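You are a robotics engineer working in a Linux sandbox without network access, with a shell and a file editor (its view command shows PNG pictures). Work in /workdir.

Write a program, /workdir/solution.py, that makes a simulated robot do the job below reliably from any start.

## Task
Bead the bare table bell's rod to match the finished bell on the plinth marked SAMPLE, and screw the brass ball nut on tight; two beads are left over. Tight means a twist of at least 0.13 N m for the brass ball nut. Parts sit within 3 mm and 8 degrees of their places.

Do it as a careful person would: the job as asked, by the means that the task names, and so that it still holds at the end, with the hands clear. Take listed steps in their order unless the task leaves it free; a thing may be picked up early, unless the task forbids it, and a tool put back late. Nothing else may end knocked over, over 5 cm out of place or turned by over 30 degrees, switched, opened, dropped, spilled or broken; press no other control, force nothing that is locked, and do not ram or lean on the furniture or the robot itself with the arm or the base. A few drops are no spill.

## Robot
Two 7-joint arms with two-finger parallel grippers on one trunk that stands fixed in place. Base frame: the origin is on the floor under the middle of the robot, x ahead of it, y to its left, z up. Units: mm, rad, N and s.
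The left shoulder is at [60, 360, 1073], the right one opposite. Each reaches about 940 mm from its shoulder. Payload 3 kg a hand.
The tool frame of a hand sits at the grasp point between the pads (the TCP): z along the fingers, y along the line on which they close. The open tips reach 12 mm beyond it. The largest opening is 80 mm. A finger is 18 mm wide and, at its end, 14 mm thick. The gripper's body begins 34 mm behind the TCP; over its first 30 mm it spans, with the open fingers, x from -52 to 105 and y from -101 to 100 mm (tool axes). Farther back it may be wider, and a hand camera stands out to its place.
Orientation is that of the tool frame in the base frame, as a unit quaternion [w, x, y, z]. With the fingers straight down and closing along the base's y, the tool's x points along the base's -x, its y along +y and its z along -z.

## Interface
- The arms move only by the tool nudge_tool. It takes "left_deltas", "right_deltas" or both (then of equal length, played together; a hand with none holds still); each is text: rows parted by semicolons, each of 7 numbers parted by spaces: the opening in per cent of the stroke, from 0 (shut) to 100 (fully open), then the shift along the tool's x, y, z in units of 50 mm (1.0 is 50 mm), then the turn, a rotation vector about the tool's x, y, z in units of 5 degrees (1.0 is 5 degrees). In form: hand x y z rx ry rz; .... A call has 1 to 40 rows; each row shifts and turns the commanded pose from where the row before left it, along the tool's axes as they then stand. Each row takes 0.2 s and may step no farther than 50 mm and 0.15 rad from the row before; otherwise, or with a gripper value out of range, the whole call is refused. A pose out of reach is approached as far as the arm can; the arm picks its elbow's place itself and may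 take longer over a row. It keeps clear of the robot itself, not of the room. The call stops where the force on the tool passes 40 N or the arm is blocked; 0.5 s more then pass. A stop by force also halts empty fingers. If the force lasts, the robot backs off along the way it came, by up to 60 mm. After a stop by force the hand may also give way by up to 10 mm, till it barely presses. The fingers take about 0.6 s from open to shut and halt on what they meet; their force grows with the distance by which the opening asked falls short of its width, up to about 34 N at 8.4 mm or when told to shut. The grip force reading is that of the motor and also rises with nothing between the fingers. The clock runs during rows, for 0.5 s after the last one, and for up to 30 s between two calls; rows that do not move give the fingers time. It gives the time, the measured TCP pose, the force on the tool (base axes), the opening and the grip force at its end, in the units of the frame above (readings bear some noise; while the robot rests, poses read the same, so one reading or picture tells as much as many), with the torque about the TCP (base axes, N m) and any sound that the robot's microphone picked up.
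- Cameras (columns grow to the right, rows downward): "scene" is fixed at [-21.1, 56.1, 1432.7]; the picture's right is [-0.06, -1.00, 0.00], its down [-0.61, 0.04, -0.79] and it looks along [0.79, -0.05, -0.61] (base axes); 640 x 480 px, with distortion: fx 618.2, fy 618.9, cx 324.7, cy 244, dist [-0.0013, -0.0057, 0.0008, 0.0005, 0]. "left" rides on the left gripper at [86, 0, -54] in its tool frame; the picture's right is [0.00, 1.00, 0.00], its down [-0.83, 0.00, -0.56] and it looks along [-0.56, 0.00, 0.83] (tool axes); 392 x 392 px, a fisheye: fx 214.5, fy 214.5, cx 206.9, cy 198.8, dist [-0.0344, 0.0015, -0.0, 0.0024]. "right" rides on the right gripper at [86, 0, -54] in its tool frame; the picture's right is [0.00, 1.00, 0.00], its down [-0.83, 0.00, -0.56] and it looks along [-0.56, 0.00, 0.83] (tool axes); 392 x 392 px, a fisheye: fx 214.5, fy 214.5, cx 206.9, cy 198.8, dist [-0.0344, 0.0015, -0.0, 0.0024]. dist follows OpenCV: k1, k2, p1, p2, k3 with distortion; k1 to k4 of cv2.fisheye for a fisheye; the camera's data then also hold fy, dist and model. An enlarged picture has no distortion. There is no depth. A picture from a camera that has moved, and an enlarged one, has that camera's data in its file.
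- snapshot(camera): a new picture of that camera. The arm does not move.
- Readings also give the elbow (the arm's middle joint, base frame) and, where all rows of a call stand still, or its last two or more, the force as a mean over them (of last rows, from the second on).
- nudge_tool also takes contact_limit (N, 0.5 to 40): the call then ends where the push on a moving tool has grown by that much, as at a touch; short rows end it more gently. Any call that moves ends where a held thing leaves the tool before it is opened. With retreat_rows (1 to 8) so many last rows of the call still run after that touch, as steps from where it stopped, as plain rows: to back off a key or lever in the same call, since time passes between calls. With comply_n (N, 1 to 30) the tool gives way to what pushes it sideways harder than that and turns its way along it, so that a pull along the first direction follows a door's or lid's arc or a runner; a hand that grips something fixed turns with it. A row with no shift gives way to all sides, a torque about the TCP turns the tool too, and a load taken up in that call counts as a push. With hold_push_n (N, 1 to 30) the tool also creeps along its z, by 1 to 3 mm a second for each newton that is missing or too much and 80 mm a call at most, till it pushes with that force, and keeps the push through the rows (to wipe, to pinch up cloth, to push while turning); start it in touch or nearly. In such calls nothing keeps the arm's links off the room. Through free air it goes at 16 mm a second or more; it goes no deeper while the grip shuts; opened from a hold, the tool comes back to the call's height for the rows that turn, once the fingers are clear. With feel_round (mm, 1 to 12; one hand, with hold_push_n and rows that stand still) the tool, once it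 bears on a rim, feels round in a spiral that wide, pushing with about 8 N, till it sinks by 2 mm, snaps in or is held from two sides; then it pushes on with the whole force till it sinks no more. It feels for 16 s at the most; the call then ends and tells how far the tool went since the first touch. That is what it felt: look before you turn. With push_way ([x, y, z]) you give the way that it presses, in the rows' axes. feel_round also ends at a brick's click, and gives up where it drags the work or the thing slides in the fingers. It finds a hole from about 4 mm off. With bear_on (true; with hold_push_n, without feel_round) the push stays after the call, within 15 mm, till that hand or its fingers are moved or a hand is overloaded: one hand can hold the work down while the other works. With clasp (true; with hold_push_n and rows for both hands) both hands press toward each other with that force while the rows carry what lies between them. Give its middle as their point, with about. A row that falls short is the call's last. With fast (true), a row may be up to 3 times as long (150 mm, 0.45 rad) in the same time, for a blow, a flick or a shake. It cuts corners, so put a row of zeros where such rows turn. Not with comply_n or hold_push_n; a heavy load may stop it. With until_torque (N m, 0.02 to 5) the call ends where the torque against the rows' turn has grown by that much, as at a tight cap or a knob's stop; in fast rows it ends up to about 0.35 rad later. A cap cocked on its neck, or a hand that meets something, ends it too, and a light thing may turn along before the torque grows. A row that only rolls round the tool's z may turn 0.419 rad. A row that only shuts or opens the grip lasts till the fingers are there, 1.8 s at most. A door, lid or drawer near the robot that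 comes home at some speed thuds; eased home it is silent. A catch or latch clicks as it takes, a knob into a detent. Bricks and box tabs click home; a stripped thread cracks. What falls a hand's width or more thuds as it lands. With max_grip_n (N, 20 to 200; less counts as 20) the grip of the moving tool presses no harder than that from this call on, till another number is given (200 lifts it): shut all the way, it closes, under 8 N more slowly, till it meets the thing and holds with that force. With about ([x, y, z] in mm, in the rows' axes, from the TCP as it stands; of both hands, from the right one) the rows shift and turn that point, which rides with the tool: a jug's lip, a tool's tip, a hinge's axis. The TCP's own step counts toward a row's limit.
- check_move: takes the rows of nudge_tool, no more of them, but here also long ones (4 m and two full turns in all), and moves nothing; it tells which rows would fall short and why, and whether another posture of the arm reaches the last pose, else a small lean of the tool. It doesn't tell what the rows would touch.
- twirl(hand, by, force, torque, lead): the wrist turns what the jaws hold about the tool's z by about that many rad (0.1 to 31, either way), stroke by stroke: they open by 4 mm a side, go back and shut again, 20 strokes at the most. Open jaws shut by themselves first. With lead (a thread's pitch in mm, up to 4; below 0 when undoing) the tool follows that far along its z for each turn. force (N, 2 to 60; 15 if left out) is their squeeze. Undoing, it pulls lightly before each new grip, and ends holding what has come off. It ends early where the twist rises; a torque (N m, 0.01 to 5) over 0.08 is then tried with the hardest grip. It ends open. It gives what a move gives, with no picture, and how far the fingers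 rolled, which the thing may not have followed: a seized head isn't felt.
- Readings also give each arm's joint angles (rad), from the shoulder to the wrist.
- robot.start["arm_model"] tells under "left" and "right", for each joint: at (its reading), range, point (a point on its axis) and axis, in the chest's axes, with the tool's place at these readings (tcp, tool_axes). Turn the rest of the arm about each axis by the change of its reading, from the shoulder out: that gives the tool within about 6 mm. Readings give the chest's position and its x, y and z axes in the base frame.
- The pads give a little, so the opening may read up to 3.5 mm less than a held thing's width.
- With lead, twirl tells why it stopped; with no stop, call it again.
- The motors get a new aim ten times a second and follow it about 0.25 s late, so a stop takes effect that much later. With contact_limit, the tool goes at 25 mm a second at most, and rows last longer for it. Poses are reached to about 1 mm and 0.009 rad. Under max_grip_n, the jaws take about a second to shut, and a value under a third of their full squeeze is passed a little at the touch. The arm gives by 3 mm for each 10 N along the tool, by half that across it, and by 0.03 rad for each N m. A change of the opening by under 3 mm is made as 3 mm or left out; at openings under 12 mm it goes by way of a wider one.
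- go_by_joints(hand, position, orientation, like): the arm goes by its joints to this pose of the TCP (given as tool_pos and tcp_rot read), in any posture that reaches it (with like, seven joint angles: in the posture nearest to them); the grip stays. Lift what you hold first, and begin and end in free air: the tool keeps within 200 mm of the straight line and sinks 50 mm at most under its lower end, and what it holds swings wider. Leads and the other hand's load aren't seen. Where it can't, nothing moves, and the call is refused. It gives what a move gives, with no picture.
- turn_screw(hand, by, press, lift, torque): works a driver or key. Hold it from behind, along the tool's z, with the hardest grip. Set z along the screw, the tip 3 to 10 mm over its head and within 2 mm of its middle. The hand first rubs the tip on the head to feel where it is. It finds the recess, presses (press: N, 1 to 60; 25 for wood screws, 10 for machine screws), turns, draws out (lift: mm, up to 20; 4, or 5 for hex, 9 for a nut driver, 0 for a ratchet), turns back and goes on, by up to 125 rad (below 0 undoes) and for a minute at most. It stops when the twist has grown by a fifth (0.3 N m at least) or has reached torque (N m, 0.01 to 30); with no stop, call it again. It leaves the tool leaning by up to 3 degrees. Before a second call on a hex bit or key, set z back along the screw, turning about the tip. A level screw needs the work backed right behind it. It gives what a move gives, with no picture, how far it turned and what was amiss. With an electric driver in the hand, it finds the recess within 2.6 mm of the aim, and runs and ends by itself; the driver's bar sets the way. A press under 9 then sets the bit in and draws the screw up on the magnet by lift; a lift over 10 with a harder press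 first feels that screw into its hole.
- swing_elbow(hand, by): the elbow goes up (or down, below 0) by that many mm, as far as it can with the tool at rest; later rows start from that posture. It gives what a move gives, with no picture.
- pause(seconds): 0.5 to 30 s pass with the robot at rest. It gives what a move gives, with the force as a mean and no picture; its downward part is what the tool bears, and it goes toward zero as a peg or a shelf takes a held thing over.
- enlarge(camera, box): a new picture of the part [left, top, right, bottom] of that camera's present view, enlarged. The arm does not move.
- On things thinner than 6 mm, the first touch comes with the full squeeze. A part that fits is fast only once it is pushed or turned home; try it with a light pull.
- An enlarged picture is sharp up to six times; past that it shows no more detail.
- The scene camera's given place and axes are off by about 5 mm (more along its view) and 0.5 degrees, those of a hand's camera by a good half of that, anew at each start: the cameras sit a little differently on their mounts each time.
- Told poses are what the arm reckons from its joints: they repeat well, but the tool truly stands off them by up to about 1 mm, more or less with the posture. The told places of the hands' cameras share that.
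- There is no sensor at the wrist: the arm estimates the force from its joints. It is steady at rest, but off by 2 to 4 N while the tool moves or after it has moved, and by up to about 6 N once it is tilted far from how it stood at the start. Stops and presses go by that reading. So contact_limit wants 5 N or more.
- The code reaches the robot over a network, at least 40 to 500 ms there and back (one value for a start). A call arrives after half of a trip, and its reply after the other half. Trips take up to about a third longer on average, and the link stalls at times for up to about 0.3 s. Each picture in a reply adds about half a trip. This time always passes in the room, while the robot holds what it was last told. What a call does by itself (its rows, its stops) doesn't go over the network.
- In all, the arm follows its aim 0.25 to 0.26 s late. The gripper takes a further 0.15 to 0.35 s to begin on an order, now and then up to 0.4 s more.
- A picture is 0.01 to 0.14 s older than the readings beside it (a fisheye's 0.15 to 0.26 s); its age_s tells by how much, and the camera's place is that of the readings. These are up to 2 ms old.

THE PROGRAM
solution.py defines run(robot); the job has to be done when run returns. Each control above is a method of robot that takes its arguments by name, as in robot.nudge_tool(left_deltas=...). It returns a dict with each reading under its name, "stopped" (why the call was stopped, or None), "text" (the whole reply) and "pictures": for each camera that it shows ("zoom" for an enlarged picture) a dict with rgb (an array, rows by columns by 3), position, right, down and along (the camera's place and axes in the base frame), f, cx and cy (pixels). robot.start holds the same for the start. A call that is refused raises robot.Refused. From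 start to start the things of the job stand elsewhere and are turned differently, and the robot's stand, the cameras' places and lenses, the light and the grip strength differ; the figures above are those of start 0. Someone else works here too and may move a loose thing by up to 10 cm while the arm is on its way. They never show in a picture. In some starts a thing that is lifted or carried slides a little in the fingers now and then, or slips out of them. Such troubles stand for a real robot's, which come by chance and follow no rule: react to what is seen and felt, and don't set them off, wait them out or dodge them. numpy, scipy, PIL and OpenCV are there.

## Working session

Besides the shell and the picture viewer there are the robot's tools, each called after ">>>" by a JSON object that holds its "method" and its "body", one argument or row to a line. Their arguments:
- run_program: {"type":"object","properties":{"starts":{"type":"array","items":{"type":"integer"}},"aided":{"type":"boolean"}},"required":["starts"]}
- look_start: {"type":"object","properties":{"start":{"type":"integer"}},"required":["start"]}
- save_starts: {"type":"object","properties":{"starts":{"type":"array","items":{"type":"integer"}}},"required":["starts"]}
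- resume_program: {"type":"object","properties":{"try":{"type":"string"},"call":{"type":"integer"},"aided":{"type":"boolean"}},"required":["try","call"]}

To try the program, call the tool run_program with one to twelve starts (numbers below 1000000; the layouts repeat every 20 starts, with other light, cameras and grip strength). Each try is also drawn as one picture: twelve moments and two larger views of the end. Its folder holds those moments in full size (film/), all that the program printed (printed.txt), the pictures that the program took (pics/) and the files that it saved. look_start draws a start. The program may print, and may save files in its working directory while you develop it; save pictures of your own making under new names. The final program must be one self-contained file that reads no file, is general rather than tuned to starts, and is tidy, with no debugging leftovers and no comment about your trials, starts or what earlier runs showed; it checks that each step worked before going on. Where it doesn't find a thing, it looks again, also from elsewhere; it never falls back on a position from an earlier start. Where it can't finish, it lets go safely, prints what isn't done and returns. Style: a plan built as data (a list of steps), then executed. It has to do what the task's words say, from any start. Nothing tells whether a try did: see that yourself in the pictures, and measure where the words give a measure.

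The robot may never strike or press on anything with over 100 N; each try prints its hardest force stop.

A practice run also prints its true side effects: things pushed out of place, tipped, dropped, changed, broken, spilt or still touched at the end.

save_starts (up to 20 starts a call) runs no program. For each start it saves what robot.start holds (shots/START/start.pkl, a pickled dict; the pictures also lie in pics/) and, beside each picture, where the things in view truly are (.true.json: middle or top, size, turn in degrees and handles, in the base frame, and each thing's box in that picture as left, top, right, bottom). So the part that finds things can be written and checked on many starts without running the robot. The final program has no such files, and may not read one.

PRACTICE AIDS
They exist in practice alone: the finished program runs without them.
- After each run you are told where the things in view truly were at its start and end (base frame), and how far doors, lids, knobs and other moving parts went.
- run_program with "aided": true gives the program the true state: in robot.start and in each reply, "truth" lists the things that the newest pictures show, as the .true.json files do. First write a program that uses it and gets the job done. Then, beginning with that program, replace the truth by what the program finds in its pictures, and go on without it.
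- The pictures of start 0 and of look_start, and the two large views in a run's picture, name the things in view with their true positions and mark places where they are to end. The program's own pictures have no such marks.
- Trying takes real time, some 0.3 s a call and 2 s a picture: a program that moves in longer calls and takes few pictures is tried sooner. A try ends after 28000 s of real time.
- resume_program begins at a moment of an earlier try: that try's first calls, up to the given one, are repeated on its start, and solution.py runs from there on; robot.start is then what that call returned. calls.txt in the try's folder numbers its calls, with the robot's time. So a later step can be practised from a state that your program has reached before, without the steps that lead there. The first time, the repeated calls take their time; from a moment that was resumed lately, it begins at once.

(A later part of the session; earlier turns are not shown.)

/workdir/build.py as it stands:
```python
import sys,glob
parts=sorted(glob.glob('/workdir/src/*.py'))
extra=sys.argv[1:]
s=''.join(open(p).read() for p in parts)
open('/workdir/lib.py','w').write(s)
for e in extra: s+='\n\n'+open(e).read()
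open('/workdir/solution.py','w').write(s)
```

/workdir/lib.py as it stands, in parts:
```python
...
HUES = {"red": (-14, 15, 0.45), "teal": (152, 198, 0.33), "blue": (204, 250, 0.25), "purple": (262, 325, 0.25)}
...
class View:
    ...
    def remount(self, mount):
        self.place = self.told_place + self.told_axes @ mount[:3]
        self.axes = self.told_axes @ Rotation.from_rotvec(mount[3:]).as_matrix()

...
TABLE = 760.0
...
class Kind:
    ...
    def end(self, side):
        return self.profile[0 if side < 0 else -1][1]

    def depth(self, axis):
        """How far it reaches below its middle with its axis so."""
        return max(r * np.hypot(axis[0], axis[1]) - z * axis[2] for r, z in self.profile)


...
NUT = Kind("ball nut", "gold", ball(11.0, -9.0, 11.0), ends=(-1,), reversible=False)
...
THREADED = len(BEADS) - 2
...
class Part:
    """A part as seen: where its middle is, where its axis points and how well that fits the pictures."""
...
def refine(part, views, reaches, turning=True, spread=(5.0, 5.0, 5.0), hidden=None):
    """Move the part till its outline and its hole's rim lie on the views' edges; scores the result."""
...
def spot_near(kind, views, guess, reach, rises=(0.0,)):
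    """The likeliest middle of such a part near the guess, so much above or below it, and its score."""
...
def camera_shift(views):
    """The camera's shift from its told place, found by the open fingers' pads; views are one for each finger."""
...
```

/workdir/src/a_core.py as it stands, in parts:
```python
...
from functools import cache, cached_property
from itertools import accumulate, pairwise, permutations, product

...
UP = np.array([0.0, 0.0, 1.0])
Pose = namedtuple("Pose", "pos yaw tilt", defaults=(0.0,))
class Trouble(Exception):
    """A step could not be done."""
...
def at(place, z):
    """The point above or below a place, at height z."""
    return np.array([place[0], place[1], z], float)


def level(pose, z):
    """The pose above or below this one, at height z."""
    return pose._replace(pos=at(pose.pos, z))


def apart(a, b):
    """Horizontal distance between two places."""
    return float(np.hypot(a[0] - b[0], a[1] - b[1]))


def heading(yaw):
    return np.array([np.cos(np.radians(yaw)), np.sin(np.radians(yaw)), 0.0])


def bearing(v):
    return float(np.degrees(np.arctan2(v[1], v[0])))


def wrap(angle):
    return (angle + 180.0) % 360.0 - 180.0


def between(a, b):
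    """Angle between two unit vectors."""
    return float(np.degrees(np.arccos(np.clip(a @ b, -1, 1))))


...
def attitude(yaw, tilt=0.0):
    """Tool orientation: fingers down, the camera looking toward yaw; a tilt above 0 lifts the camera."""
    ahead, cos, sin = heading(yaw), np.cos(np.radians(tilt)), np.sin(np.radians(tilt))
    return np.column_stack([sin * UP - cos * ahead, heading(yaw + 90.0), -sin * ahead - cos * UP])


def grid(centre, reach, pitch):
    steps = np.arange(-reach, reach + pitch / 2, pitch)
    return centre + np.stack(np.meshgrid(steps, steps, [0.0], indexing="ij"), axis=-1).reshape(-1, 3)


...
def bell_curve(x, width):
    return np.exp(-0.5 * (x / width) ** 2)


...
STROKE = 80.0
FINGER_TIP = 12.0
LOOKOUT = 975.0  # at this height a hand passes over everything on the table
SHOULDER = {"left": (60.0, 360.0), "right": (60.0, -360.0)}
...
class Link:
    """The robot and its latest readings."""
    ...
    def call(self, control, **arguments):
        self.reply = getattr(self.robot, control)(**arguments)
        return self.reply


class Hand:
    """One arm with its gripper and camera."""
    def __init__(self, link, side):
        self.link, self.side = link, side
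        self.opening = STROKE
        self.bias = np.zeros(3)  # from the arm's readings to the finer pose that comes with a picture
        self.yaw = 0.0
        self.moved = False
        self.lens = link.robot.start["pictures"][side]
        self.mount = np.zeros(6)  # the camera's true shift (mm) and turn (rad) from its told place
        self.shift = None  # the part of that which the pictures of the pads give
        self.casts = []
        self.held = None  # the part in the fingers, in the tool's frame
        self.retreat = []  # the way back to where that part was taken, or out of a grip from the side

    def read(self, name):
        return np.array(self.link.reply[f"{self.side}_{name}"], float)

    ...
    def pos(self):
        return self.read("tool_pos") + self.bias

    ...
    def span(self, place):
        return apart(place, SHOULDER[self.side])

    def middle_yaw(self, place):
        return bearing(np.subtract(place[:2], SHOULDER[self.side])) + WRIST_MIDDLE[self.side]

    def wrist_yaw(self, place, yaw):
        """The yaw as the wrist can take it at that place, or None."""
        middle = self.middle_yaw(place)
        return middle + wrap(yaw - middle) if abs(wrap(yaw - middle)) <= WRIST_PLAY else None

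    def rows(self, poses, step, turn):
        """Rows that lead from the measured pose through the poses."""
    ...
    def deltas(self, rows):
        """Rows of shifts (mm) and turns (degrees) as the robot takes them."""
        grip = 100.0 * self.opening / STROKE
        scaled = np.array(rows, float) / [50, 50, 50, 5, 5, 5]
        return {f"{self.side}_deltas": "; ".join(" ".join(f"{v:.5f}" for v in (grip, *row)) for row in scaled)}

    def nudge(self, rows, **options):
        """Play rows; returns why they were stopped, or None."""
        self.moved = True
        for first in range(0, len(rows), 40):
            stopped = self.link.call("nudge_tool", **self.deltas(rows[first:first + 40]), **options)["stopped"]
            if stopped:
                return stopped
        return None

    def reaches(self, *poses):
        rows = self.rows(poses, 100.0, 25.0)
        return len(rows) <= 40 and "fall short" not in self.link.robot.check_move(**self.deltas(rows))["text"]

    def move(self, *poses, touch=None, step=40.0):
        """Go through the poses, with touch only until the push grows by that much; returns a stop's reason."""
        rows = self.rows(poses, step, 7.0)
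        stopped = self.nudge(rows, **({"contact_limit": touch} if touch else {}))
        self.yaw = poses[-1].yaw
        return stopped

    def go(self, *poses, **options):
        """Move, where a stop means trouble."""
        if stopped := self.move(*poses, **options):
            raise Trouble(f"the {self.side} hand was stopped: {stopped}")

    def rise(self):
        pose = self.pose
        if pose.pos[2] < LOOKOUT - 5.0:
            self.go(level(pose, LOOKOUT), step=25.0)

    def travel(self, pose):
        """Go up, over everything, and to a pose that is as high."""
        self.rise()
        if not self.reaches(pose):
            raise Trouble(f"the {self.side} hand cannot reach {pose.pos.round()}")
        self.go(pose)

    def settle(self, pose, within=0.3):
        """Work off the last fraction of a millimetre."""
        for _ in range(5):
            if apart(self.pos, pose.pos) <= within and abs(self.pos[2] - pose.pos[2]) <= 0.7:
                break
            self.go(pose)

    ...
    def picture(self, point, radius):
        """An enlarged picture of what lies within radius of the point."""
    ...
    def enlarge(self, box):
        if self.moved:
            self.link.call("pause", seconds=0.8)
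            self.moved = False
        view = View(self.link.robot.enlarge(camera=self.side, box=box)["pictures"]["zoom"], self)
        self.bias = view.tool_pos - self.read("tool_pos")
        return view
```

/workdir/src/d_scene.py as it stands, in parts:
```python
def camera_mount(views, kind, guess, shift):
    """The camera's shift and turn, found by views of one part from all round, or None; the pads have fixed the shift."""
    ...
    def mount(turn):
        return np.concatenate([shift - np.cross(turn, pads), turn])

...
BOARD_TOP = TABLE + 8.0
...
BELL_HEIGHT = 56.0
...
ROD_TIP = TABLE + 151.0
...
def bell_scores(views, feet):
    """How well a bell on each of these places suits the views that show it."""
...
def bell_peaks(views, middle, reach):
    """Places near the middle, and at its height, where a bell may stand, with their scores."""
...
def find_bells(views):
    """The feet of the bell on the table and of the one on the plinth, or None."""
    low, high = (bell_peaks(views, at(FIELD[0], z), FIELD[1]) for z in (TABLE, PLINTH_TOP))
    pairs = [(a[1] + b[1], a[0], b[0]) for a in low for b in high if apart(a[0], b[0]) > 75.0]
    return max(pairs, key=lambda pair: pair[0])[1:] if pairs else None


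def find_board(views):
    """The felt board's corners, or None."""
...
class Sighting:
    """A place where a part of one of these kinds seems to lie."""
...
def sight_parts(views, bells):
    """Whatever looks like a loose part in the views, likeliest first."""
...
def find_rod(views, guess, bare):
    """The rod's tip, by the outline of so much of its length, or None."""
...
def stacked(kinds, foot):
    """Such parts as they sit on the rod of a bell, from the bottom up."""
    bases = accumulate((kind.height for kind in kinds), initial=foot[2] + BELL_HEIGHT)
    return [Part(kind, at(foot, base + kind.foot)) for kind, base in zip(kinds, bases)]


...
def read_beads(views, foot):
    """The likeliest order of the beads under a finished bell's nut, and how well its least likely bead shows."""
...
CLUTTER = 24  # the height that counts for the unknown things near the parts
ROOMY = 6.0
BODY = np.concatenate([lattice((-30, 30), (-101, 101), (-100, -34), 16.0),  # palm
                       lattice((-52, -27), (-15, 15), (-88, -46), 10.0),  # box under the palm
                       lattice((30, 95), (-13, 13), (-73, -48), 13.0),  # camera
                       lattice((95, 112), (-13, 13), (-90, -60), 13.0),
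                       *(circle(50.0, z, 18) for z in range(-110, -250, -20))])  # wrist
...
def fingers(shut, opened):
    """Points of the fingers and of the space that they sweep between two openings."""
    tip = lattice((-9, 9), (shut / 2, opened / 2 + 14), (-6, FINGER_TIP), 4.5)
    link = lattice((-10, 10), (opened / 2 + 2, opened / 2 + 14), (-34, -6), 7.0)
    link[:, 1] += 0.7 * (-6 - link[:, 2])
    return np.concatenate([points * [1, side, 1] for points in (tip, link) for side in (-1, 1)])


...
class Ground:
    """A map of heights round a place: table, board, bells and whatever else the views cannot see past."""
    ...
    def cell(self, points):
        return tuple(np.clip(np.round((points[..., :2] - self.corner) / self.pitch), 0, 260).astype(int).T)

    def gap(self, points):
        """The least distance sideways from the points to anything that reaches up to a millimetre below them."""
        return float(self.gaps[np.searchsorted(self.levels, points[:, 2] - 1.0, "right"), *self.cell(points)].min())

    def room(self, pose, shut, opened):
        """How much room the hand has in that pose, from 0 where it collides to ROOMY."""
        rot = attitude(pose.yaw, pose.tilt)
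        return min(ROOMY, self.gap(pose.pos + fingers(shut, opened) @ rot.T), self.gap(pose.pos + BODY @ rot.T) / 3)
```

```bash
cd /workdir && python3 - <<'E'
p='/workdir/src/a_core.py'; s=open(p).read()
s=s.replace("def level(pose, z):","def at_height(pose, z):").replace("self.go(level(pose, LOOKOUT)","self.go(at_height(pose, LOOKOUT)")
old=s[s.index("    def nudge(self"):s.index("    def reaches(")]
new='''    def nudge(self, rows, turn=0.0, **options):
        """Play rows that change the yaw by turn; returns why they were stopped, or None."""
        for first in range(0, len(rows), 40):
            if stopped := self.link.call("nudge_tool", **self.deltas(rows[first:first + 40]), **options)["stopped"]:
                break
        self.moved = True
        self.yaw += turn / 2
        self.yaw = self.pose.yaw
        return stopped

'''
s=s.replace(old,new)
old=s[s.index("        rows = self.rows(poses, step, 7.0)"):s.index("    def go(self")]
new='''        options = {"contact_limit": touch} if touch else {}
        return self.nudge(self.rows(poses, step, 7.0), poses[-1].yaw - self.yaw, **options)

'''
s=s.replace(old,new)
s=s.replace("        self.retreat = []  # the way back to where that part was taken, or out of a grip from the side\n","        self.taken = None  # the pose in which it was taken\n        self.blocked = []  # poses that the fingers did not get down to\n")
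s=s.replace("        self.shift = None  # the part of that which the pictures of the pads give\n","        self.aimed = False\n")
open(p,'w').write(s)
p='/workdir/src/d_scene.py'; s=open(p).read()
old=s[s.index("    def gap(self"):]
new='''    def gap(self, points):
        """The least distance sideways from the points to what stands as high as they; below 0 where they touch it."""
        gaps = self.gaps[np.searchsorted(self.levels, points[:, 2] - 1.0, "right"), *self.cell(points)]
        return float(gaps.min() - 10.0 * np.mean(gaps == 0))

    def room(self, pose, points=BODY):
        """The gap round these points of a hand in that pose."""
        return self.gap(pose.pos + points @ attitude(pose.yaw, pose.tilt).T)
'''
s=s.replace(old,new).replace("ROOMY = 6.0\n","")
open(p,'w').write(s)
E
cat > src/e_poses.py <<'E'


# ---------------------------------------------------------------- choosing poses

UPRIGHT = 10.0  # a part that leans less than this is standing
TILTS = (-20, 45)
RIGHT_REACH = 770.0
Grasp = namedtuple("Grasp", "merit pose opening")


def yaws(hand, place, pitch):
    return hand.middle_yaw(place) + np.arange(-150.0, 151.0, pitch)


def comfort(gap):
    """What a gap round the fingers is worth."""
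    return np.interp(gap, [-10.0, 0.0, 1.0, 3.0, 6.0], [-40.0, -4.0, 4.0, 8.0, 10.0])


def grasps(hand, part, ground):
    """Ways to take the part, best first. The fingers close square to its axis, so that a tilt can stand it up."""
    lean, width = between(part.axis, UP), 2 * part.kind.radius
    if lean < UPRIGHT:
        ways = [(yaw, 0.0, 0.0) for yaw in yaws(hand, part.centre, 7.5)]
    else:
        ways = [(yaw, tilt, tilt - side * lean) for side in (1, -1) for tilt in range(TILTS[0], TILTS[1] + 1, 5)
                if (yaw := hand.wrist_yaw(part.centre, bearing(side * part.axis))) is not None]

    def grasp(yaw, tilt, upright_tilt, depth, aside, gap):
        pose = Pose(part.centre - attitude(yaw, tilt) @ [aside, 0.0, depth], yaw, tilt)
        merit = comfort(ground.room(pose, fingers(width, width + 2 * gap))) + 0.3 * gap - 0.3 * depth - 0.24 * aside ** 2
        merit -= 0.15 * abs(upright_tilt - np.clip(upright_tilt, *TILTS)) + 0.02 * np.hypot(tilt, upright_tilt)
        merit -= sum(6.0 * bell_curve(np.linalg.norm([*(pose.pos - other.pos), wrap(2 * (yaw - other.yaw)) / 15,
                                                     (tilt - other.tilt) / 5]), 2.0) for other in hand.blocked)
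        return Grasp(merit - 0.002 * abs(yaw - hand.yaw), pose, width + 2 * gap)

    choices = list(product((3.0, 4.5, 6.0, 7.5, 8.5), (0.0, -2.5, 2.5, -5.0, 5.0), (5.0, 3.0)))
    found = [max((grasp(*way, *choice) for choice in choices), key=lambda option: option.merit) for way in ways]
    found = [(option.merit + min(room, 30.0) / 8, option) for option in found if (room := ground.room(option.pose)) > 4.0]
    return [option for _, option in sorted(found, key=lambda pair: -pair[0])]


def settings(hand, ground, board):
    """Poses that stand the held part on a free spot of the board, best first."""
    held = hand.held
    tilt = float(np.clip(np.degrees(np.arctan2(held.axis[0], -held.axis[2])), *TILTS))
    lowest = max(held.kind.depth(attitude(0.0, tilt) @ held.axis) - (attitude(0.0, tilt) @ held.centre)[2] + 0.5,
                 1.5 - (fingers(0.0, 0.0) @ attitude(0.0, tilt)[2]).min())
    found = []
    for spot in grid(at(board.mean(axis=0), BOARD_TOP), 90.0, 10.0):
        free = min(ground.gap(spot[None] + 2.0 * UP), cv2.pointPolygonTest(board, spot[:2].tolist(), True) + 10.0, 45.0)
        if free > 25.0 and apart(spot, SHOULDER["right"]) < RIGHT_REACH - 20.0:
            for yaw in yaws(hand, spot, 30.0)[1:-1]:
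                pose = Pose(at(spot - attitude(yaw, tilt) @ held.centre, BOARD_TOP + lowest), yaw, tilt)
                room = min(ground.room(pose) / 2, ground.room(pose, fingers(hand.width, hand.width + 12.0)), 15.0)
                if room > 3.0:
                    found.append((free + room - 0.02 * abs(yaw - hand.yaw) - 0.02 * hand.span(spot), pose))
    return [pose for _, pose in sorted(found, key=lambda pair: -pair[0])]


def free_arc(ground, place, turns):
    """The longest run of these yaws through which a hand can turn at that place."""
    free = [ground.room(Pose(place, yaw)) > 3.0 for yaw in turns]
    runs = [[yaw for yaw, _ in run] for clear, run in groupby(zip(turns, free), key=lambda pair: pair[1]) if clear]
    if not runs or len(arc := max(runs, key=len)) < 4:
        raise Trouble("there is no room to turn the nut")
    return arc[0], arc[-1]


def side_grips(ground, foot):
    """Ways for the left hand to hold the bell from the side, best first: the poses from on high to the grip."""
    found = []
    for way, (height, tilt) in product(np.arange(-135.0, 1.0, 7.5), ((47.5, 78.0), (51.0, 77.0))):
        grip, before = (Pose(foot + height * UP - back * heading(way), way + 180.0, tilt) for back in (4.0, 25.0))
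        low = BODY[(grip.pos + BODY @ attitude(grip.yaw, tilt).T)[:, 2] < BOARD_TOP + CLUTTER + 2.0]
        room = min(*(ground.room(pose, low[np.hypot(low[:, 1], low[:, 2]) > 65.0]) for pose in (grip, before)),
                   *(ground.room(pose, fingers(STROKE, STROKE)) for pose in (grip, before)), 12.0)
        for yaw in (grip.yaw, grip.yaw - 360.0):
            poses = [pose._replace(yaw=yaw) for pose in (at_height(before, LOOKOUT + 40.0), before, grip)]
            found.append((room - 0.6 * (height - 47.5) - 0.03 * abs(way + 75.0), poses))
    return [poses for _, poses in sorted(found, key=lambda pair: -pair[0])]


def first_in_reach(hand, options, poses, what):
    """The first of the options whose poses the hand reaches."""
    for option in options[:60]:
        if hand.reaches(*poses(option)):
            return option
    raise Trouble(f"the {hand.side} hand has no way to {what}")
E
sed -i 's/from itertools import accumulate, pairwise/from itertools import accumulate, groupby, pairwise/' src/a_core.py
cat > src/f_job.py <<'E'


# ---------------------------------------------------------------- the job

PARKED = {"left": Pose(np.array([380.0, 520.0, 1080.0]), 0.0), "right": Pose(np.array([380.0, -520.0, 1080.0]), 0.0)}
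SURVEYS = (((370, -170, 0), (370, 170, 0), (570, 170, 0), (570, -170, 0)),  # x, y and yaw of the right hand
           ((450, -200, 60), (450, 80, 70), (640, 120, 190), (720, -150, 170)))
SURVEY_HEIGHT = 1050.0
SURVEY_TILES = ([47, 92, 207, 252], [207, 92, 367, 252])
HOVER = ROD_TIP + 33.0
TOUCH = 8.0
THREAD_PITCH = 0.8
NUT_OPENING = 30.5
NUT_DEPTH = 4.5  # of the nut's middle below the TCP
TIGHT = 0.15  # a little more than is asked for


def to_tool(part, view):
    return Part(part.kind, view.tool_rot.T @ (part.centre - view.tool_pos), view.tool_rot.T @ part.axis)


def from_tool(part, view):
    return Part(part.kind, view.tool_pos + view.tool_rot @ part.centre, view.tool_rot @ part.axis)


def in_fingers(held, view, spread):
    """The held part as the view shows it between the pads, in the tool's frame."""
    def behind_pads(points, _):
        return abs((points - view.tool_pos) @ view.tool_rot[:, 1]) > 0.75 * held.kind.radius

    starts = [Part(held.kind, held.centre + [0.0, 0.0, slide], held.axis) for slide in (0.0, -3.0, 3.0)]
    seen = max((refine(from_tool(start, view), [view], (2.0, 1.2, 0.8, 0.6), held.kind is not NUT, spread, behind_pads)
                for start in starts[:3 if spread[2] > 1 else 1]), key=lambda part: part.score)
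    if seen.edge < 0.3:
        raise Trouble(f"the {held.kind.name} does not show in the fingers")
    return to_tool(seen, view)


class Job:
    """What is known of the table, and the steps of the work."""

    def __init__(self, robot):
        self.link = Link(robot)
        self.left, self.right = Hand(self.link, "left"), Hand(self.link, "right")
        self.bell = self.sample = self.board = None
        self.overview, self.sightings, self.surveys = [], [], 0
        self.order = ()
        self.offered = 0  # how many parts have been brought to the rod
        self.nut_height = None
        self.way_out = None  # for the left hand, while it is at the bell

    # ---- looking

    def place_camera(self, side):
        """Find where a hand's camera sits by its own pads, and park the hand."""
        hand = getattr(self, side)
        shift = camera_shift([hand.picture(hand.pos + hand.rot @ [9.0, 47.0 * way, -3.0], 12.0) for way in (-1, 1)])
        hand.travel(PARKED[side]._replace(yaw=0.0 if shift is not None else hand.yaw + 20.0))
        if shift is None:
            raise Trouble(f"the {side} camera does not show the pads")
        hand.mount[:3] = shift

    def aim_camera(self, hand):
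        """Find how a hand's camera is turned, by views of a coloured bead from all round and from straight above."""
        beads = [s for s in self.sightings if s.kinds[0].colour in HUES and hand.span(s.place) < RIGHT_REACH - 60.0]
        for bead in beads[:3]:
            poses = self.round_poses(hand, bead.place)
            poses.append(poses[-1]._replace(pos=poses[-1].pos + 70.0 * heading(poses[-1].yaw)))
            views = []
            for pose in poses:
                hand.travel(pose)
                views.append(hand.picture(bead.place, 30.0))
            if (mount := camera_mount(views, bead.kinds[0], bead.place, hand.mount[:3])) is not None:
                hand.mount, hand.aimed = mount, True
                return
        self.survey()
        raise Trouble(f"the {hand.side} camera could not be aimed")

    def round_poses(self, hand, place):
        """Three poses from which the camera sees the place from three sides."""
        turns = np.array([-110.0, 0.0, 110.0]) * np.sign(hand.middle_yaw(place) - hand.yaw + 1e-3)
        return [Pose(at(place, LOOKOUT), hand.middle_yaw(place) + turn) for turn in turns]

    def survey(self):
        """Look over the whole table, each time from other places, for the bells, the board and the loose parts."""
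        hand = self.use(self.right)
        self.overview = []
        for x, y, yaw in SURVEYS[self.surveys % len(SURVEYS)]:
            hand.travel(Pose(np.array([x, y, SURVEY_HEIGHT]), yaw))
            self.overview += [hand.enlarge(box) for box in SURVEY_TILES]
        self.surveys += 1
        self.read_overview()

    def read_overview(self):
        for view in self.overview:
            view.remount(self.right.mount)
        bells, board = find_bells(self.overview), find_board(self.overview)
        self.board = self.board if board is None else board
        if bells is None or self.board is None:
            raise Trouble("the two bells and the board are not all in sight")
        self.bell, self.sample = bells
        self.sightings = sight_parts(self.overview, bells)

    def learn_table(self):
        self.survey()
        self.aim_camera(self.right)
        self.read_overview()

    def watch_bell(self, views):
        """Follow the bare bell if the views show it elsewhere; tells whether they show it at all."""
        feet = [foot for foot, score in bell_peaks(views, self.bell, 130.0) if score > 0.6 and apart(foot, self.sample) > 70.0]
        if feet and apart(feet[0], self.bell) > 4.0:
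            self.bell = feet[0]
        return bool(feet)

    def find_bell(self):
        """Look for the bare bell round its last place, and then all over the table."""
        for pose in self.round_poses(self.right, self.bell):
            self.right.travel(pose)
            if self.watch_bell([self.right.picture(self.bell, 140.0)]):
                return
        self.survey()

    def ground(self, middle, views=(), ignored=(), reach=130.0):
        return Ground(middle, reach, self.board, (self.bell, self.sample), views, ignored)

    def stack_views(self, foot):
        """Two views of a bell's beads, from the side of the robot."""
        hand, views = self.use(self.right), []
        toward = bearing(foot - at(SHOULDER["right"], 0.0))
        for yaw in toward + (np.array([-40.0, 40.0]) + 25.0 * (self.surveys % 2)):
            hand.travel(Pose(at(foot, LOOKOUT + 20.0) - 90.0 * heading(yaw), yaw))
            views.append(hand.picture(foot + 75.0 * UP, 95.0))
        return views

    def read_sample(self):
        views = self.stack_views(self.sample)
        self.order, showing = read_beads(views, self.sample)
        if showing < 0.3:
            self.survey()
            raise Trouble("the sample's beads do not show plainly")
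        print("The sample has, from the bottom:", ", ".join(kind.name for kind in self.order))

    def look_at(self, sighting):
        """A close look from three sides: the hand that reaches the place, the part that lies there or None, wide views."""
        hand = self.use(self.right if self.right.span(sighting.place) < RIGHT_REACH else self.left)
        if not hand.aimed:
            self.aim_camera(hand)
        close, wide = [], []
        for pose in self.round_poses(hand, sighting.place):
            hand.travel(pose)
            close.append(hand.picture(sighting.place, 36.0))
            wide.append(hand.picture(sighting.place, 130.0))
        self.watch_bell(wide)
        parts = []
        for kind in sighting.kinds:
            centre, score = spot_near(kind, close, at(sighting.place, TABLE + kind.foot), 18.0, np.arange(0.0, 25.0, 3.0))
            parts += [fit(kind, close, centre)] if score > 0.25 else []
        part = max(parts, key=lambda part: part.score, default=None)
        return hand, (part if part and part.score > 0.45 else None), wide

    def find(self, kind):
        """A loose part of that kind, the hand that reaches it and the ground round it."""
        for again in range(3):
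            if again:
                self.survey()
            for sighting in [s for s in self.sightings if kind in s.kinds]:
                if min(hand.span(sighting.place) for hand in (self.left, self.right)) > RIGHT_REACH:
                    continue
                hand, part, views = self.look_at(sighting)
                self.sightings.remove(sighting)
                if part and part.kind is kind:
                    ground = self.ground(part.centre, views, [part])
                    return hand, self.steadied(part), ground
                if part:
                    self.sightings.insert(0, Sighting([part.kind], part.centre))
        raise Trouble(f"no {kind.name} is in sight")

    def steadied(self, part):
        """A part that seems to stand on the table or the board does so exactly."""
        floor = min((TABLE, BOARD_TOP), key=lambda z: abs(part.centre[2] - part.kind.foot - z))
        if between(part.axis, UP) < UPRIGHT and abs(part.centre[2] - part.kind.foot - floor) < 2.5:
            return Part(part.kind, at(part.centre, floor + part.kind.foot))
        return part

    # ---- handling the parts

    def use(self, hand):
        """Park the other hand."""
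        other = self.left if hand is self.right else self.right
        if apart(other.pos, PARKED[other.side].pos) > 20.0 and self.way_out is None:
            other.travel(PARKED[other.side])
        return hand

    def pick(self, hand, part, ground):
        """Take the part and lift it."""
        name = part.kind.name
        grasp = first_in_reach(hand, grasps(hand, part, ground), lambda g: (at_height(g.pose, LOOKOUT), g.pose), f"take the {name}")
        hand.opening = grasp.opening
        hand.travel(at_height(grasp.pose, LOOKOUT))
        for lift, step in ((28.0, 5.0), (0.0, 3.0)):
            if hand.move(at_height(grasp.pose, grasp.pose.pos[2] + lift), touch=TOUCH, step=step):
                hand.blocked.append(grasp.pose)
                self.sightings.insert(0, Sighting([part.kind], part.centre))
                raise Trouble(f"something is in the way to the {name}")
            if not lift:
                hand.settle(grasp.pose)
            view = hand.picture(part.centre, 18.0)
            seen = refine(part, [view], (2.0, 1.2, 0.8), turning=False, spread=(0.02, 0.02, 3.0))
            if seen.edge < 0.3 or abs(seen.centre[2] - part.centre[2]) > 3.0:
                raise Trouble(f"the {name} is no longer where it was")
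        hand.grip(0.0)
        if not -5.0 < hand.width - 2 * part.kind.radius < 1.5:
            raise Trouble(f"the fingers did not close on the {name}")
        hand.taken, hand.held = grasp.pose, to_tool(seen, view)
        view = hand.picture(part.centre, 18.0)
        hand.held = in_fingers(to_tool(seen, view), view, (3.0, 3.0, 0.02))
        hand.rise()

    def put(self, hand, pose):
        """Lower the held part to the pose, or till it touches, and leave it there."""
        hand.travel(at_height(pose, LOOKOUT))
        hand.go(at_height(pose, pose.pos[2] + 12.0), touch=TOUCH, step=5.0)
        hand.move(pose, touch=TOUCH, step=1.5)
        place, kind = hand.pos + hand.rot @ hand.held.centre, hand.held.kind
        self.let_go(hand)
        self.sightings.insert(0, Sighting([kind], place))
        hand.rise()

    def let_go(self, hand):
        hand.held = None
        hand.grip(hand.width + 11.0)

    def stand_up(self, hand):
        """Set the held part down upright where the right hand can take it."""
        middle, views = at(self.board.mean(axis=0), BOARD_TOP), []
        for pose in self.round_poses(hand, middle):
            hand.travel(pose._replace(tilt=0.0))
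            views.append(hand.picture(middle, 130.0))
        self.watch_bell(views)
        options = settings(hand, self.ground(middle, views, reach=195.0), self.board)
        self.put(hand, first_in_reach(hand, options, lambda pose: (at_height(pose, LOOKOUT), pose), "set the part down"))

    def fetch(self, kind):
        """Get a part of that kind into the right hand, standing straight."""
        for _ in range(6):
            hand, part, ground = self.find(kind)
            self.pick(hand, part, ground)
            if hand is self.right and between(part.axis, UP) < UPRIGHT and between(hand.held.axis, -UP) < UPRIGHT:
                return
            self.stand_up(hand)
        raise Trouble(f"the {kind.name} will not stand up")

    # ---- the rod

    def sight_rod(self, bare, choose_yaw):
        """Hover over the rod: its tip, the yaw to work in, and the last view."""
        hand = self.right
        for _ in range(3):
            yaw = choose_yaw(self.ground(self.bell))
            turns = np.array([120.0, 60.0, 0.0]) * np.sign(hand.middle_yaw(self.bell) - yaw + 1e-3)
            hand.travel(Pose(at(self.bell, LOOKOUT), yaw + turns[0]))
            views = []
            for turn in turns:
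                hand.go(Pose(at(self.bell, HOVER), yaw + turn))
                views.append(hand.picture(at(self.bell, ROD_TIP + 10.0), 32.0))
            if (tip := find_rod(views, self.bell, min(bare, 20.0))) is not None:
                self.bell = at(tip, TABLE)
                return tip, yaw, views[-1]
            self.find_bell()
        raise Trouble("the rod is not in sight")

    def offer(self, count, choose_yaw):
        """Bring the held part's hole over the rod's tip and a little way on; returns how far."""
        hand = self.right
        bare = ROD_TIP - TABLE - BELL_HEIGHT - sum(kind.height for kind in self.order[:count - 1]) - 1.5
        tip, yaw, view = self.sight_rod(bare, choose_yaw)
        held = hand.held = in_fingers(hand.held, view, (0.02, 0.02, 3.0))
        if between(held.axis, -UP) > UPRIGHT:
            raise Trouble(f"the {held.kind.name} has turned in the fingers")
        self.offered = count
        for aside in (0.0, 1.5, -1.5, 3.0, -3.0):
            meeting = tip - attitude(yaw) @ (held.centre + held.kind.end(-1) * held.axis + [aside, 0.0, 0.0])
            hand.go(Pose(meeting + 3.0 * UP, yaw), step=8.0)
            hand.settle(Pose(meeting + 3.0 * UP, yaw))
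            hand.move(Pose(meeting - 6.0 * UP, yaw), touch=6.0, step=1.2)
            if (depth := meeting[2] - hand.pos[2]) > 1.8:
                return depth
            hand.go(at_height(hand.pose, meeting[2] + 3.0))
        raise Trouble(f"the {held.kind.name} does not go on the rod")

    def thread(self, count):
        """Put the sample's bead of that number on the rod."""
        hand, bead = self.right, stacked(self.order[:count], self.bell)[-1]
        if self.offered == count and self.shows_on_rod(count):
            return
        self.fetch(bead.kind)
        lowest = max(ROD_TIP - 26.0, bead.centre[2] - bead.kind.foot + FINGER_TIP + 2.0,
                     bead.centre[2] + hand.held.centre[2] + 1.5)
        self.offer(count, lambda ground: max(yaws(hand, self.bell, 10.0)[1:-1], key=lambda yaw: min(
            ground.room(Pose(at(self.bell, lowest), yaw)), 20.0) - 0.01 * abs(yaw - hand.middle_yaw(self.bell))))
        hand.move(at_height(hand.pose, lowest), touch=TOUCH, step=3.0)
        if bell_scores([hand.picture(self.bell + 25.0 * UP, 55.0)], self.bell[None])[0] < 0.5:
            raise Trouble("the bell is no longer under the bead")
        self.let_go(hand)
        if not self.shows_on_rod(count):
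            raise Trouble(f"the {bead.kind.name} does not show on the rod")

    def shows_on_rod(self, count):
        """Whether the part of that number sits on the rod where it belongs."""
        hand, part = self.right, stacked((*self.order, NUT)[:count], self.bell)[-1]
        yaw = hand.yaw if apart(hand.pos, self.bell) < 10.0 else hand.middle_yaw(self.bell)
        hand.travel(Pose(at(self.bell, LOOKOUT) - 50.0 * heading(yaw), yaw))
        seen = refine(part, [hand.picture(part.centre, 22.0)], (2.0, 1.2, 0.8), turning=False, spread=(0.7, 0.7, 2.0))
        return seen.edge > 0.3 and abs(seen.centre[2] - part.centre[2]) < 3.0

    def compare(self):
        order, showing = read_beads(self.stack_views(self.bell), self.bell)
        print(order, showing)

    # ---- the nut

    def nut_seat(self):
        return stacked((*self.order, NUT), self.bell)[-1].centre

    def nut_arc(self, ground):
        return free_arc(ground, self.nut_seat() + (NUT_DEPTH - 4.0) * UP, yaws(self.right, self.bell, 5.0))

    def screw(self, angle):
        """Press the gripped nut down, turn it and open the fingers."""
        hand, count = self.right, int(np.ceil(angle / 23.0))
        start = hand.yaw
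        stopped = (hand.nudge([[0.0] * 6] * 4, hold_push_n=8.0)
                   or hand.nudge([[0.0] * 5 + [angle / count]] * count, -angle, hold_push_n=8.0))
        hand.held = None
        hand.grip(NUT_OPENING)
        self.nut_height = max(self.nut_height - THREAD_PITCH * (start - hand.yaw) / 360.0, self.nut_seat()[2])
        if stopped:
            raise Trouble(f"turning the nut was stopped: {stopped}")

    def reach_for_nut(self, yaw):
        pose = Pose(at(self.bell, self.nut_height + NUT_DEPTH), yaw)
        self.right.go(pose)
        self.right.settle(pose, 0.5)

    def start_nut(self):
        hand = self.right
        self.fetch(NUT)
        self.offer(THREADED + 1, lambda ground: self.nut_arc(ground)[1])
        self.nut_height = hand.pos[2] - hand.held.centre[2]
        self.screw(hand.yaw - self.nut_arc(self.ground(self.bell))[0])

    def run_nut_down(self):
        """Turn the nut to just short of the beads; the push keeps the bell from turning along."""
        hand, (low, high) = self.right, self.nut_arc(self.ground(self.bell))
        while (angle := 360.0 * (self.nut_height - self.nut_seat()[2] - 0.3) / THREAD_PITCH) > 20.0:
            self.reach_for_nut(high)
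            hand.grip(0.0)
            if not -5.0 < hand.width - 2 * NUT.radius < 1.5:
                raise Trouble("the fingers did not close on the nut")
            self.screw(min(angle, high - low))

    def hold_bell(self):
        """Grip the bell from the side with the left hand."""
        self.survey()
        hand = self.use(self.left)
        ground = self.ground(self.bell, self.overview, reach=325.0)
        high, before, grip = first_in_reach(hand, side_grips(ground, self.bell), lambda poses: poses, "hold the bell")
        hand.opening = STROKE
        hand.go(high)
        self.way_out = (before, high)
        hand.go(before, touch=10.0, step=5.0)
        hand.go(grip, touch=TOUCH, step=3.0)
        hand.grip(0.0)
        if not 38.0 < hand.width < 50.0:
            raise Trouble("the fingers did not close on the bell")

    def release_bell(self):
        if self.way_out is not None:
            self.left.grip(STROKE)
            for pose in self.way_out[self.left.pos[2] > self.way_out[0].pos[2] + 5.0:]:
                self.left.go(pose, step=20.0)
            self.way_out = None
            self.left.travel(PARKED["left"])

    def tighten(self):
        """Hold the bell and turn the nut till the twist is reached."""
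        hand = self.right
        self.hold_bell()
        yaw = hand.wrist_yaw(self.bell, self.left.pose.yaw) + 30.0
        hand.opening = NUT_OPENING
        hand.travel(Pose(at(self.bell, LOOKOUT), yaw - 30.0))
        hand.go(Pose(at(self.bell, self.nut_height + NUT_DEPTH), yaw - 30.0), touch=TOUCH, step=4.0)
        for _ in range(20):
            self.reach_for_nut(yaw)
            reply = self.link.call("twirl", hand="right", by=1.0, force=60.0, torque=TIGHT, lead=THREAD_PITCH)
            print(reply["stopped"], hand.pose, hand.width)
            if "twist" in (reply["stopped"] or ""):
                break
        else:
            raise Trouble("the nut does not get tight")
        hand.grip(NUT_OPENING)
        hand.travel(PARKED["right"])
        self.release_bell()

    # ---- after trouble, and at the end

    def clear_hands(self):
        """Put back what is held, let go of everything else and lift the hands."""
        for hand in (self.right, self.left):
            if hand.held and hand.width > 5.0:
                self.put(hand, hand.taken)
            elif hand.opening == 0.0 and not (hand is self.left and self.way_out):
                self.let_go(hand)
            if hand is self.right or self.way_out is None:
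                hand.rise()
        self.release_bell()

    def park(self):
        self.clear_hands()
        for hand in (self.right, self.left):
            hand.travel(PARKED[hand.side])


Step = namedtuple("Step", "name action arguments tries")
PLAN = [Step("place the left camera", Job.place_camera, ("left",), 3),
        Step("place the right camera", Job.place_camera, ("right",), 3),
        Step("look over the table", Job.learn_table, (), 3),
        Step("read the sample", Job.read_sample, (), 3),
        *(Step(f"thread bead {count}", Job.thread, (count,), 6) for count in range(1, THREADED + 1)),
        Step("compare the beads with the sample", Job.compare, (), 2),
        Step("start the nut", Job.start_nut, (), 6),
        Step("run the nut down", Job.run_nut_down, (), 3),
        Step("tighten the nut", Job.tighten, (), 4)]


def carry_out(job, step, errors):
    """Try a step till it works; tells whether it did."""
    for again in range(step.tries):
        try:
            if again:
                job.clear_hands()
            step.action(job, *step.arguments)
            return True
        except errors as trouble:
            print(f"{step.name}: {trouble}")
    return False


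def run(robot):
    job, errors = Job(robot), (Trouble, robot.Refused)
    undone = list(dropwhile(lambda step: carry_out(job, step, errors), PLAN))
    carry_out(job, Step("take the hands away", Job.park, (), 3), errors)
    print("Not done: " + "; ".join(step.name for step in undone) if undone else "The bell is beaded and its nut is tight.")
E
sed -i 's/from itertools import accumulate, groupby/from itertools import accumulate, dropwhile, groupby/' src/a_core.py
cat > dev/trace.py <<'E'
import pickle,time,sys,traceback
np.set_printoptions(precision=2,suppress=True,linewidth=200)
DATA=[]; LOG=[]; STATE={}
def note(*a):
    s=' '.join(str(x) for x in a); LOG.append('%6.1f #%d %s'%(STATE.get('t',0),len(DATA),s))
class Spy:
    def __init__(s,robot): s._r=robot
    def __getattr__(s,k):
        a=getattr(s._r,k)
        if not callable(a) or k in('Refused','check_move'): return a
        def f(**kw):
            z=a(**kw)
            if k=='enlarge':
                p=dict(z['pictures']['zoom']); p['rgb']=cv2.imencode('.png',p['rgb'])[1]; h=kw['camera']
                fr=sys._getframe(1); names=[]
                while fr: names.append(fr.f_code.co_name); fr=fr.f_back
                tag=[n for n in names if n not in('enlarge','picture','<listcomp>','w')][0]
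                DATA.append(dict(tag=tag,hand=h,pic=p,truth=z.get('truth'),mount=getattr(STATE['job'],h).mount.copy()))
            else:
                STATE['t']=z.get('t',0)
                if z.get('stopped'): note('STOP',k,z['stopped'],z.get('right_tool_pos'),z.get('left_tool_pos'),z.get('right_force'),z.get('left_force'))
                snd=[l for l in z['text'].split('\n') if 'sound' in l.lower() or 'heard' in l.lower()]
                if snd: note('SOUND',snd)
            return z
        return f
def fmt(x):
    if isinstance(x,Part): return '%s c%s a%s lean%.0f e%.2f h%.2f'%(x.kind.name,x.centre,x.axis,between(x.axis,np.sign(x.axis[2])*UP),getattr(x,'edge',-1),getattr(x,'hole',-1))
    if isinstance(x,Kind): return x.name
    if isinstance(x,Sighting): return '%s%s%.2f'%(x.kinds[0].colour,x.place.round(),x.score)
    if isinstance(x,Pose): return 'P(%s y%.0f t%.0f)'%(x.pos,x.yaw,x.tilt)
    if isinstance(x,(list,tuple)): return '['+', '.join(fmt(y) for y in x if not isinstance(y,View))+']'
    if isinstance(x,(float,np.floating)): return '%.2f'%x
    if isinstance(x,Hand): return x.side
    if isinstance(x,(Ground,View)): return ''
    return str(x)
def traced(fn,name,when=None):
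    def w(*a,**k):
        caller=sys._getframe(1).f_code.co_name; t0=time.time()
        r=fn(*a,**k)
        if when is None or caller in when: note(name,'<'+caller,fmt(r) if name!='camera_mount' or r is None else np.r_[r[:3],np.degrees(r[3:])],'(%.1fs)'%(time.time()-t0) if time.time()-t0>1.5 else '')
        return r
    return w
G=globals()
for n,when in dict(camera_shift=None,camera_mount=None,find_bells=None,sight_parts=None,read_beads=None,find_rod=None,in_fingers=None,first_in_reach=None,free_arc=None,
                   fit=('look_at',),refine=('pick','shows_on_rod','find_rod','<genexpr>x'),bell_scores=('thread',),bell_peaks=('watch_bell',)).items(): G[n]=traced(G[n],n,when)
for n in ('offer',): setattr(Job,n,traced(getattr(Job,n),n))
_init=Job.__init__
def init(self,robot): _init(self,robot); STATE['job']=self
Job.__init__=init
_grip=Hand.grip
def grip(self,o):
    _grip(self,o)
    if o==0: note('shut',self.side,self.width,self.read('finger_force'),self.pos)
Hand.grip=grip
_print=print
def print(*a): note('>>',*a); _print('%.0f'%STATE.get('t',0),*a)
_carry=carry_out
def carry_out(job,step,errors): note('==',step.name); return _carry(job,step,errors)
_run=run
def run(robot):
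    try: _run(Spy(robot))
    except Exception: note(traceback.format_exc()); _print(traceback.format_exc()[-600:])
    finally:
        pickle.dump(DATA,open('data.pkl','wb')); open('log.txt','w').write('\n'.join(LOG)+'\n')
E
python3 build.py dev/trace.py && python3 -c "import solution" && python3 -m pyflakes lib.py 2>&1 | head; wc -l lib.py
```

```text
python3.13: No module named pyflakes
1385 lib.py
```

```bash
cd /workdir && wc -l src/*
```

```text
  253 src/a_core.py
  119 src/b_view.py
  218 src/c_parts.py
  252 src/d_scene.py
   89 src/e_poses.py
  454 src/f_job.py
 1385 total
```

>>> {"method": "run_program", "body": {
  "starts": [6,7],
  "aided": true
}}

```text
start 6: the program ran to its end; ended at 959 s after 719 calls; force stops 0; side effects: none; picture: runs/023_start6/film.png
truly, at the start (base frame, mm): bare table bell middle [513.0, -175.0, 835.0], turned -169.0 degrees; brass collar middle [474.0, -97.0, 765.0], turned 70.0 degrees; large red bead middle [633.0, 150.0, 771.0], turned -148.0 degrees; white disc bead middle [493.0, 113.0, 765.0], turned 111.0 degrees; teal faceted bead middle [687.0, 12.0, 770.0], turned -98.0 degrees; white disc bead middle [564.0, -101.0, 765.0], turned -116.0 degrees; small yellow bead middle [473.0, -15.0, 767.0], turned -61.0 degrees; brass ball nut middle [655.0, -178.0, 770.0], turned -91.0 degrees; finished sample bell middle [562.0, -300.0, 868.0], turned -98.0 degrees; purple faceted bead middle [575.0, 49.0, 778.0], turned -90.0 degrees; sample plinth middle [562.0, -300.0, 773.0], turned -98.0 degrees; green bead board middle [575.0, -5.0, 764.0], turned -90.0 degrees; small blue bead middle [521.0, -59.0, 775.0], turned -90.0 degrees; trinket dish middle [755.0, -195.0, 772.0],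 turned -90.0 degrees; kitchen scale tare button middle [744.0, 25.0, 779.0], slid to -0.0 (shut 0.0, open 2.0)
truly, at the end (base frame, mm): bare table bell middle [513.0, -176.0, 835.0], turned -169.0 degrees; brass collar middle [474.0, -97.0, 765.0], turned 70.0 degrees; large red bead middle [513.0, -176.0, 842.0], turned -69.0 degrees; white disc bead middle [493.0, 113.0, 765.0], turned 111.0 degrees; teal faceted bead middle [687.0, 12.0, 770.0], turned -98.0 degrees; white disc bead middle [564.0, -101.0, 765.0], turned -116.0 degrees; small yellow bead middle [513.0, -176.0, 823.0], turned -173.0 degrees; brass ball nut middle [655.0, -178.0, 770.0], turned -91.0 degrees; finished sample bell middle [562.0, -300.0, 868.0], turned -98.0 degrees; sample plinth middle [562.0, -300.0, 773.0], turned -98.0 degrees
truly, parts that move: kitchen scale tare button slides from 0 (shut) to 2 (open) mm: -0 at the start, -0 to -0 on the way, -0 at the end
70 The sample has, from the bottom: yellow bead, red bead, white disc, teal bead, white disc, brass collar
104 thread bead 1: something is in the way to the yellow bead
132 thread bead 1: the yellow bead is no longer where it was
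260 thread bead 1: something is in the way to the yellow bead
290 thread bead 1: something is in the way to the yellow bead
320 thread bead 1: the yellow bead is no longer where it was
504 thread bead 2: the red bead is no longer where it was
570 thread bead 2: the red bead is no longer where it was
622 thread bead 2: the red bead is no longer where it was
732 thread bead 2: the red bead does not show on the rod
768 thread bead 3: something is in the way to the white disc
809 thread bead 3: something is in the way to the white disc
844 thread bead 3: something is in the way to the white disc
881 thread bead 3: something is in the way to the white disc
918 thread bead 3: something is in the way to the white disc
952 thread bead 3: something is in the way to the white disc
959 Not done: thread bead 3; thread bead 4; thread bead 5; thread bead 6; compare the beads with the sample; start the nut; run the nut down; tighten the nut

start 7: the program ran to its end; ended at 2556 s after 1415 calls; force stops 0; side effects: bell board is still touched; picture: runs/023_start7/film.png
truly, at the start (base frame, mm): bare table bell middle [546.0, -99.0, 835.0], turned 83.0 degrees; brass collar middle [504.0, 223.0, 765.0], turned 47.0 degrees; large red bead middle [561.0, 211.0, 771.0], turned 63.0 degrees; white disc bead middle [507.0, 161.0, 765.0], turned -53.0 degrees; teal faceted bead middle [643.0, 63.0, 770.0], turned 127.0 degrees; white disc bead middle [593.0, -24.0, 773.0], turned -124.0 degrees; small yellow bead middle [420.0, 63.0, 767.0], turned -115.0 degrees; brass ball nut middle [617.0, 183.0, 770.0], turned 74.0 degrees; finished sample bell middle [558.0, -237.0, 868.0], turned -81.0 degrees; purple faceted bead middle [525.0, 99.0, 778.0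], turned -90.0 degrees; sample plinth middle [558.0, -237.0, 773.0], turned -81.0 degrees; kitchen scale tare button middle [694.0, 75.0, 779.0], slid to -0.0 (shut 0.0, open 2.0); gift tag middle [730.0, -262.0, 760.0], turned 0.0 degrees; trinket dish middle [705.0, -145.0, 772.0], turned -90.0 degrees; green bead board middle [525.0, 45.0, 764.0], turned -90.0 degrees; kitchen scale middle [780.0, 130.0, 769.0], turned -90.0 degrees
truly, at the end (base frame, mm): bare table bell middle [548.0, -99.0, 835.0], turned 73.0 degrees; brass collar middle [549.0, -99.0, 821.0], turned -100.0 degrees; large red bead middle [549.0, -99.0, 837.0], turned -79.0 degrees; white disc bead middle [549.0, -99.0, 883.0], turned 147.0 degrees; teal faceted bead middle [548.0, -99.0, 868.0], turned -3.0 degrees; white disc bead middle [548.0, -99.0, 853.0], turned 96.0 degrees; small yellow bead middle [548.0, -99.0, 895.0], turned 125.0 degrees; brass ball nut middle [548.0, -99.0, 915.0], turned -107.0 degrees; small blue bead middle [471.0, -9.0, 775.0], turned -90.0 degrees; green bead board middle [525.0, 45.0, 764.0], turned -90.0 degrees; purple faceted bead middle [525.0, 99.0, 778.0], turned -90.0 degrees; trinket dish middle [705.0, -25.0, 772.0], turned -90.0 degrees; sample plinth middle [558.0, -237.0, 773.0], turned -81.0 degrees; finished sample bell middle [558.0, -237.0, 868.0], turned -81.0 degrees; trinket dish middle [705.0, -145.0, 772.0], turned -90.0 degrees; kitchen scale tare button middle [694.0, 75.0, 779.0], slid to -0.0 (shut 0.0, open 2.0)
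truly, parts that move: kitchen scale tare button slides from 0 (shut) to 2 (open) mm: -0 at the start, -0 to -0 on the way, -0 at the end
00000000000002))), ends=(-1, 1), reversible=True), Kind(name='white disc', colour='white', profile=((8.7, -5.0), (10.05, -2.5), (10.5, 0.0), (10.05, 2.5), (8.7, 5.0)), ends=(-1, 1), reversible=True), Kind(name='teal bead', colour='teal', profile=((5.9, -10.0), (10.3, -3.6), (10.3, 3.6), (5.9, 10.0)), ends=(-1, 1), reversible=True), Kind(name='white disc', colour='white', profile=((8.7, -5.0), (10.05, -2.5), (10.5, 0.0), (10.05, 2.5), (8.7, 5.0)), ends=(-1, 1), reversible=True), Kind(name='yellow bead', colour='gold', profile=((np.float64(5.830951894845301), np.float64(-7.5)), (np.float64(6.897107056810467), np.float64(-6.532986625341833)), (np.float64(7.804930494688685), np.float64(-5.4160003667908505)), (np.float64(8.533581985339755), np.float64(-4.174683041799081)), (np.float64(9.066334421902342), np.float64(-2.8375306430466516)), (np.float64(9.390957805465645), np.float64(-1.4352391772676358)), (np.float64(9.5), np.float64(0.0)), (np.float64(9.390957805465645), np.float64(1.4352391772676358)), (np.float64(9.066334421902342), np.float64(2.8375306430466516)), (np.float64(8.533581985339755), np.float64(4.174683041799081)), (np.float64(7.804930494688685), np.float64(5.4160003667908505)), (np.float64(6.897107056810467), np.float64(6.532986625341833)), (np.float64(5.830951894845301), np.float64(7.5))), ends=(-1, 1), reversible=True)) 0.40685252845287323
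1680 start the nut: the ball nut does not go on the rod
1726 start the nut: the right hand has no way to take the ball nut
1785 start the nut: the right hand has no way to take the ball nut
2212 start the nut: the ball nut is no longer where it was
2272 start the nut: the right hand has no way to take the ball nut
2554 tighten the nut: the left hand was stopped: stopped in row 2 (left hand): the force on the tool changed by as much as was asked; the commanded pose now lies on the row's line, as far along as the tool got
.name); return _carry(job,step,errors)
                                                                 ~~~~~~^^^^^^^^^^^^^^^^^
  File "solution.py", line 1373, in carry_out
    job.clear_hands()
    ~~~~~~~~~~~~~~~^^
  File "solution.py", line 1348, in clear_hands
    self.release_bell()
    ~~~~~~~~~~~~~~~~~^^
  File "solution.py", line 1312, in release_bell
    for pose in self.way_out[self.left.pos[2] > self.way_out[0].pos[2] + 5.0:]:
                ~~~~~~~~~~~~^^^^^^^^^^^^^^^^^^^^^^^^^^^^^^^^^^^^^^^^^^^^^^^^^^
TypeError: slice indices must be integers or None or have an __index__ method
```

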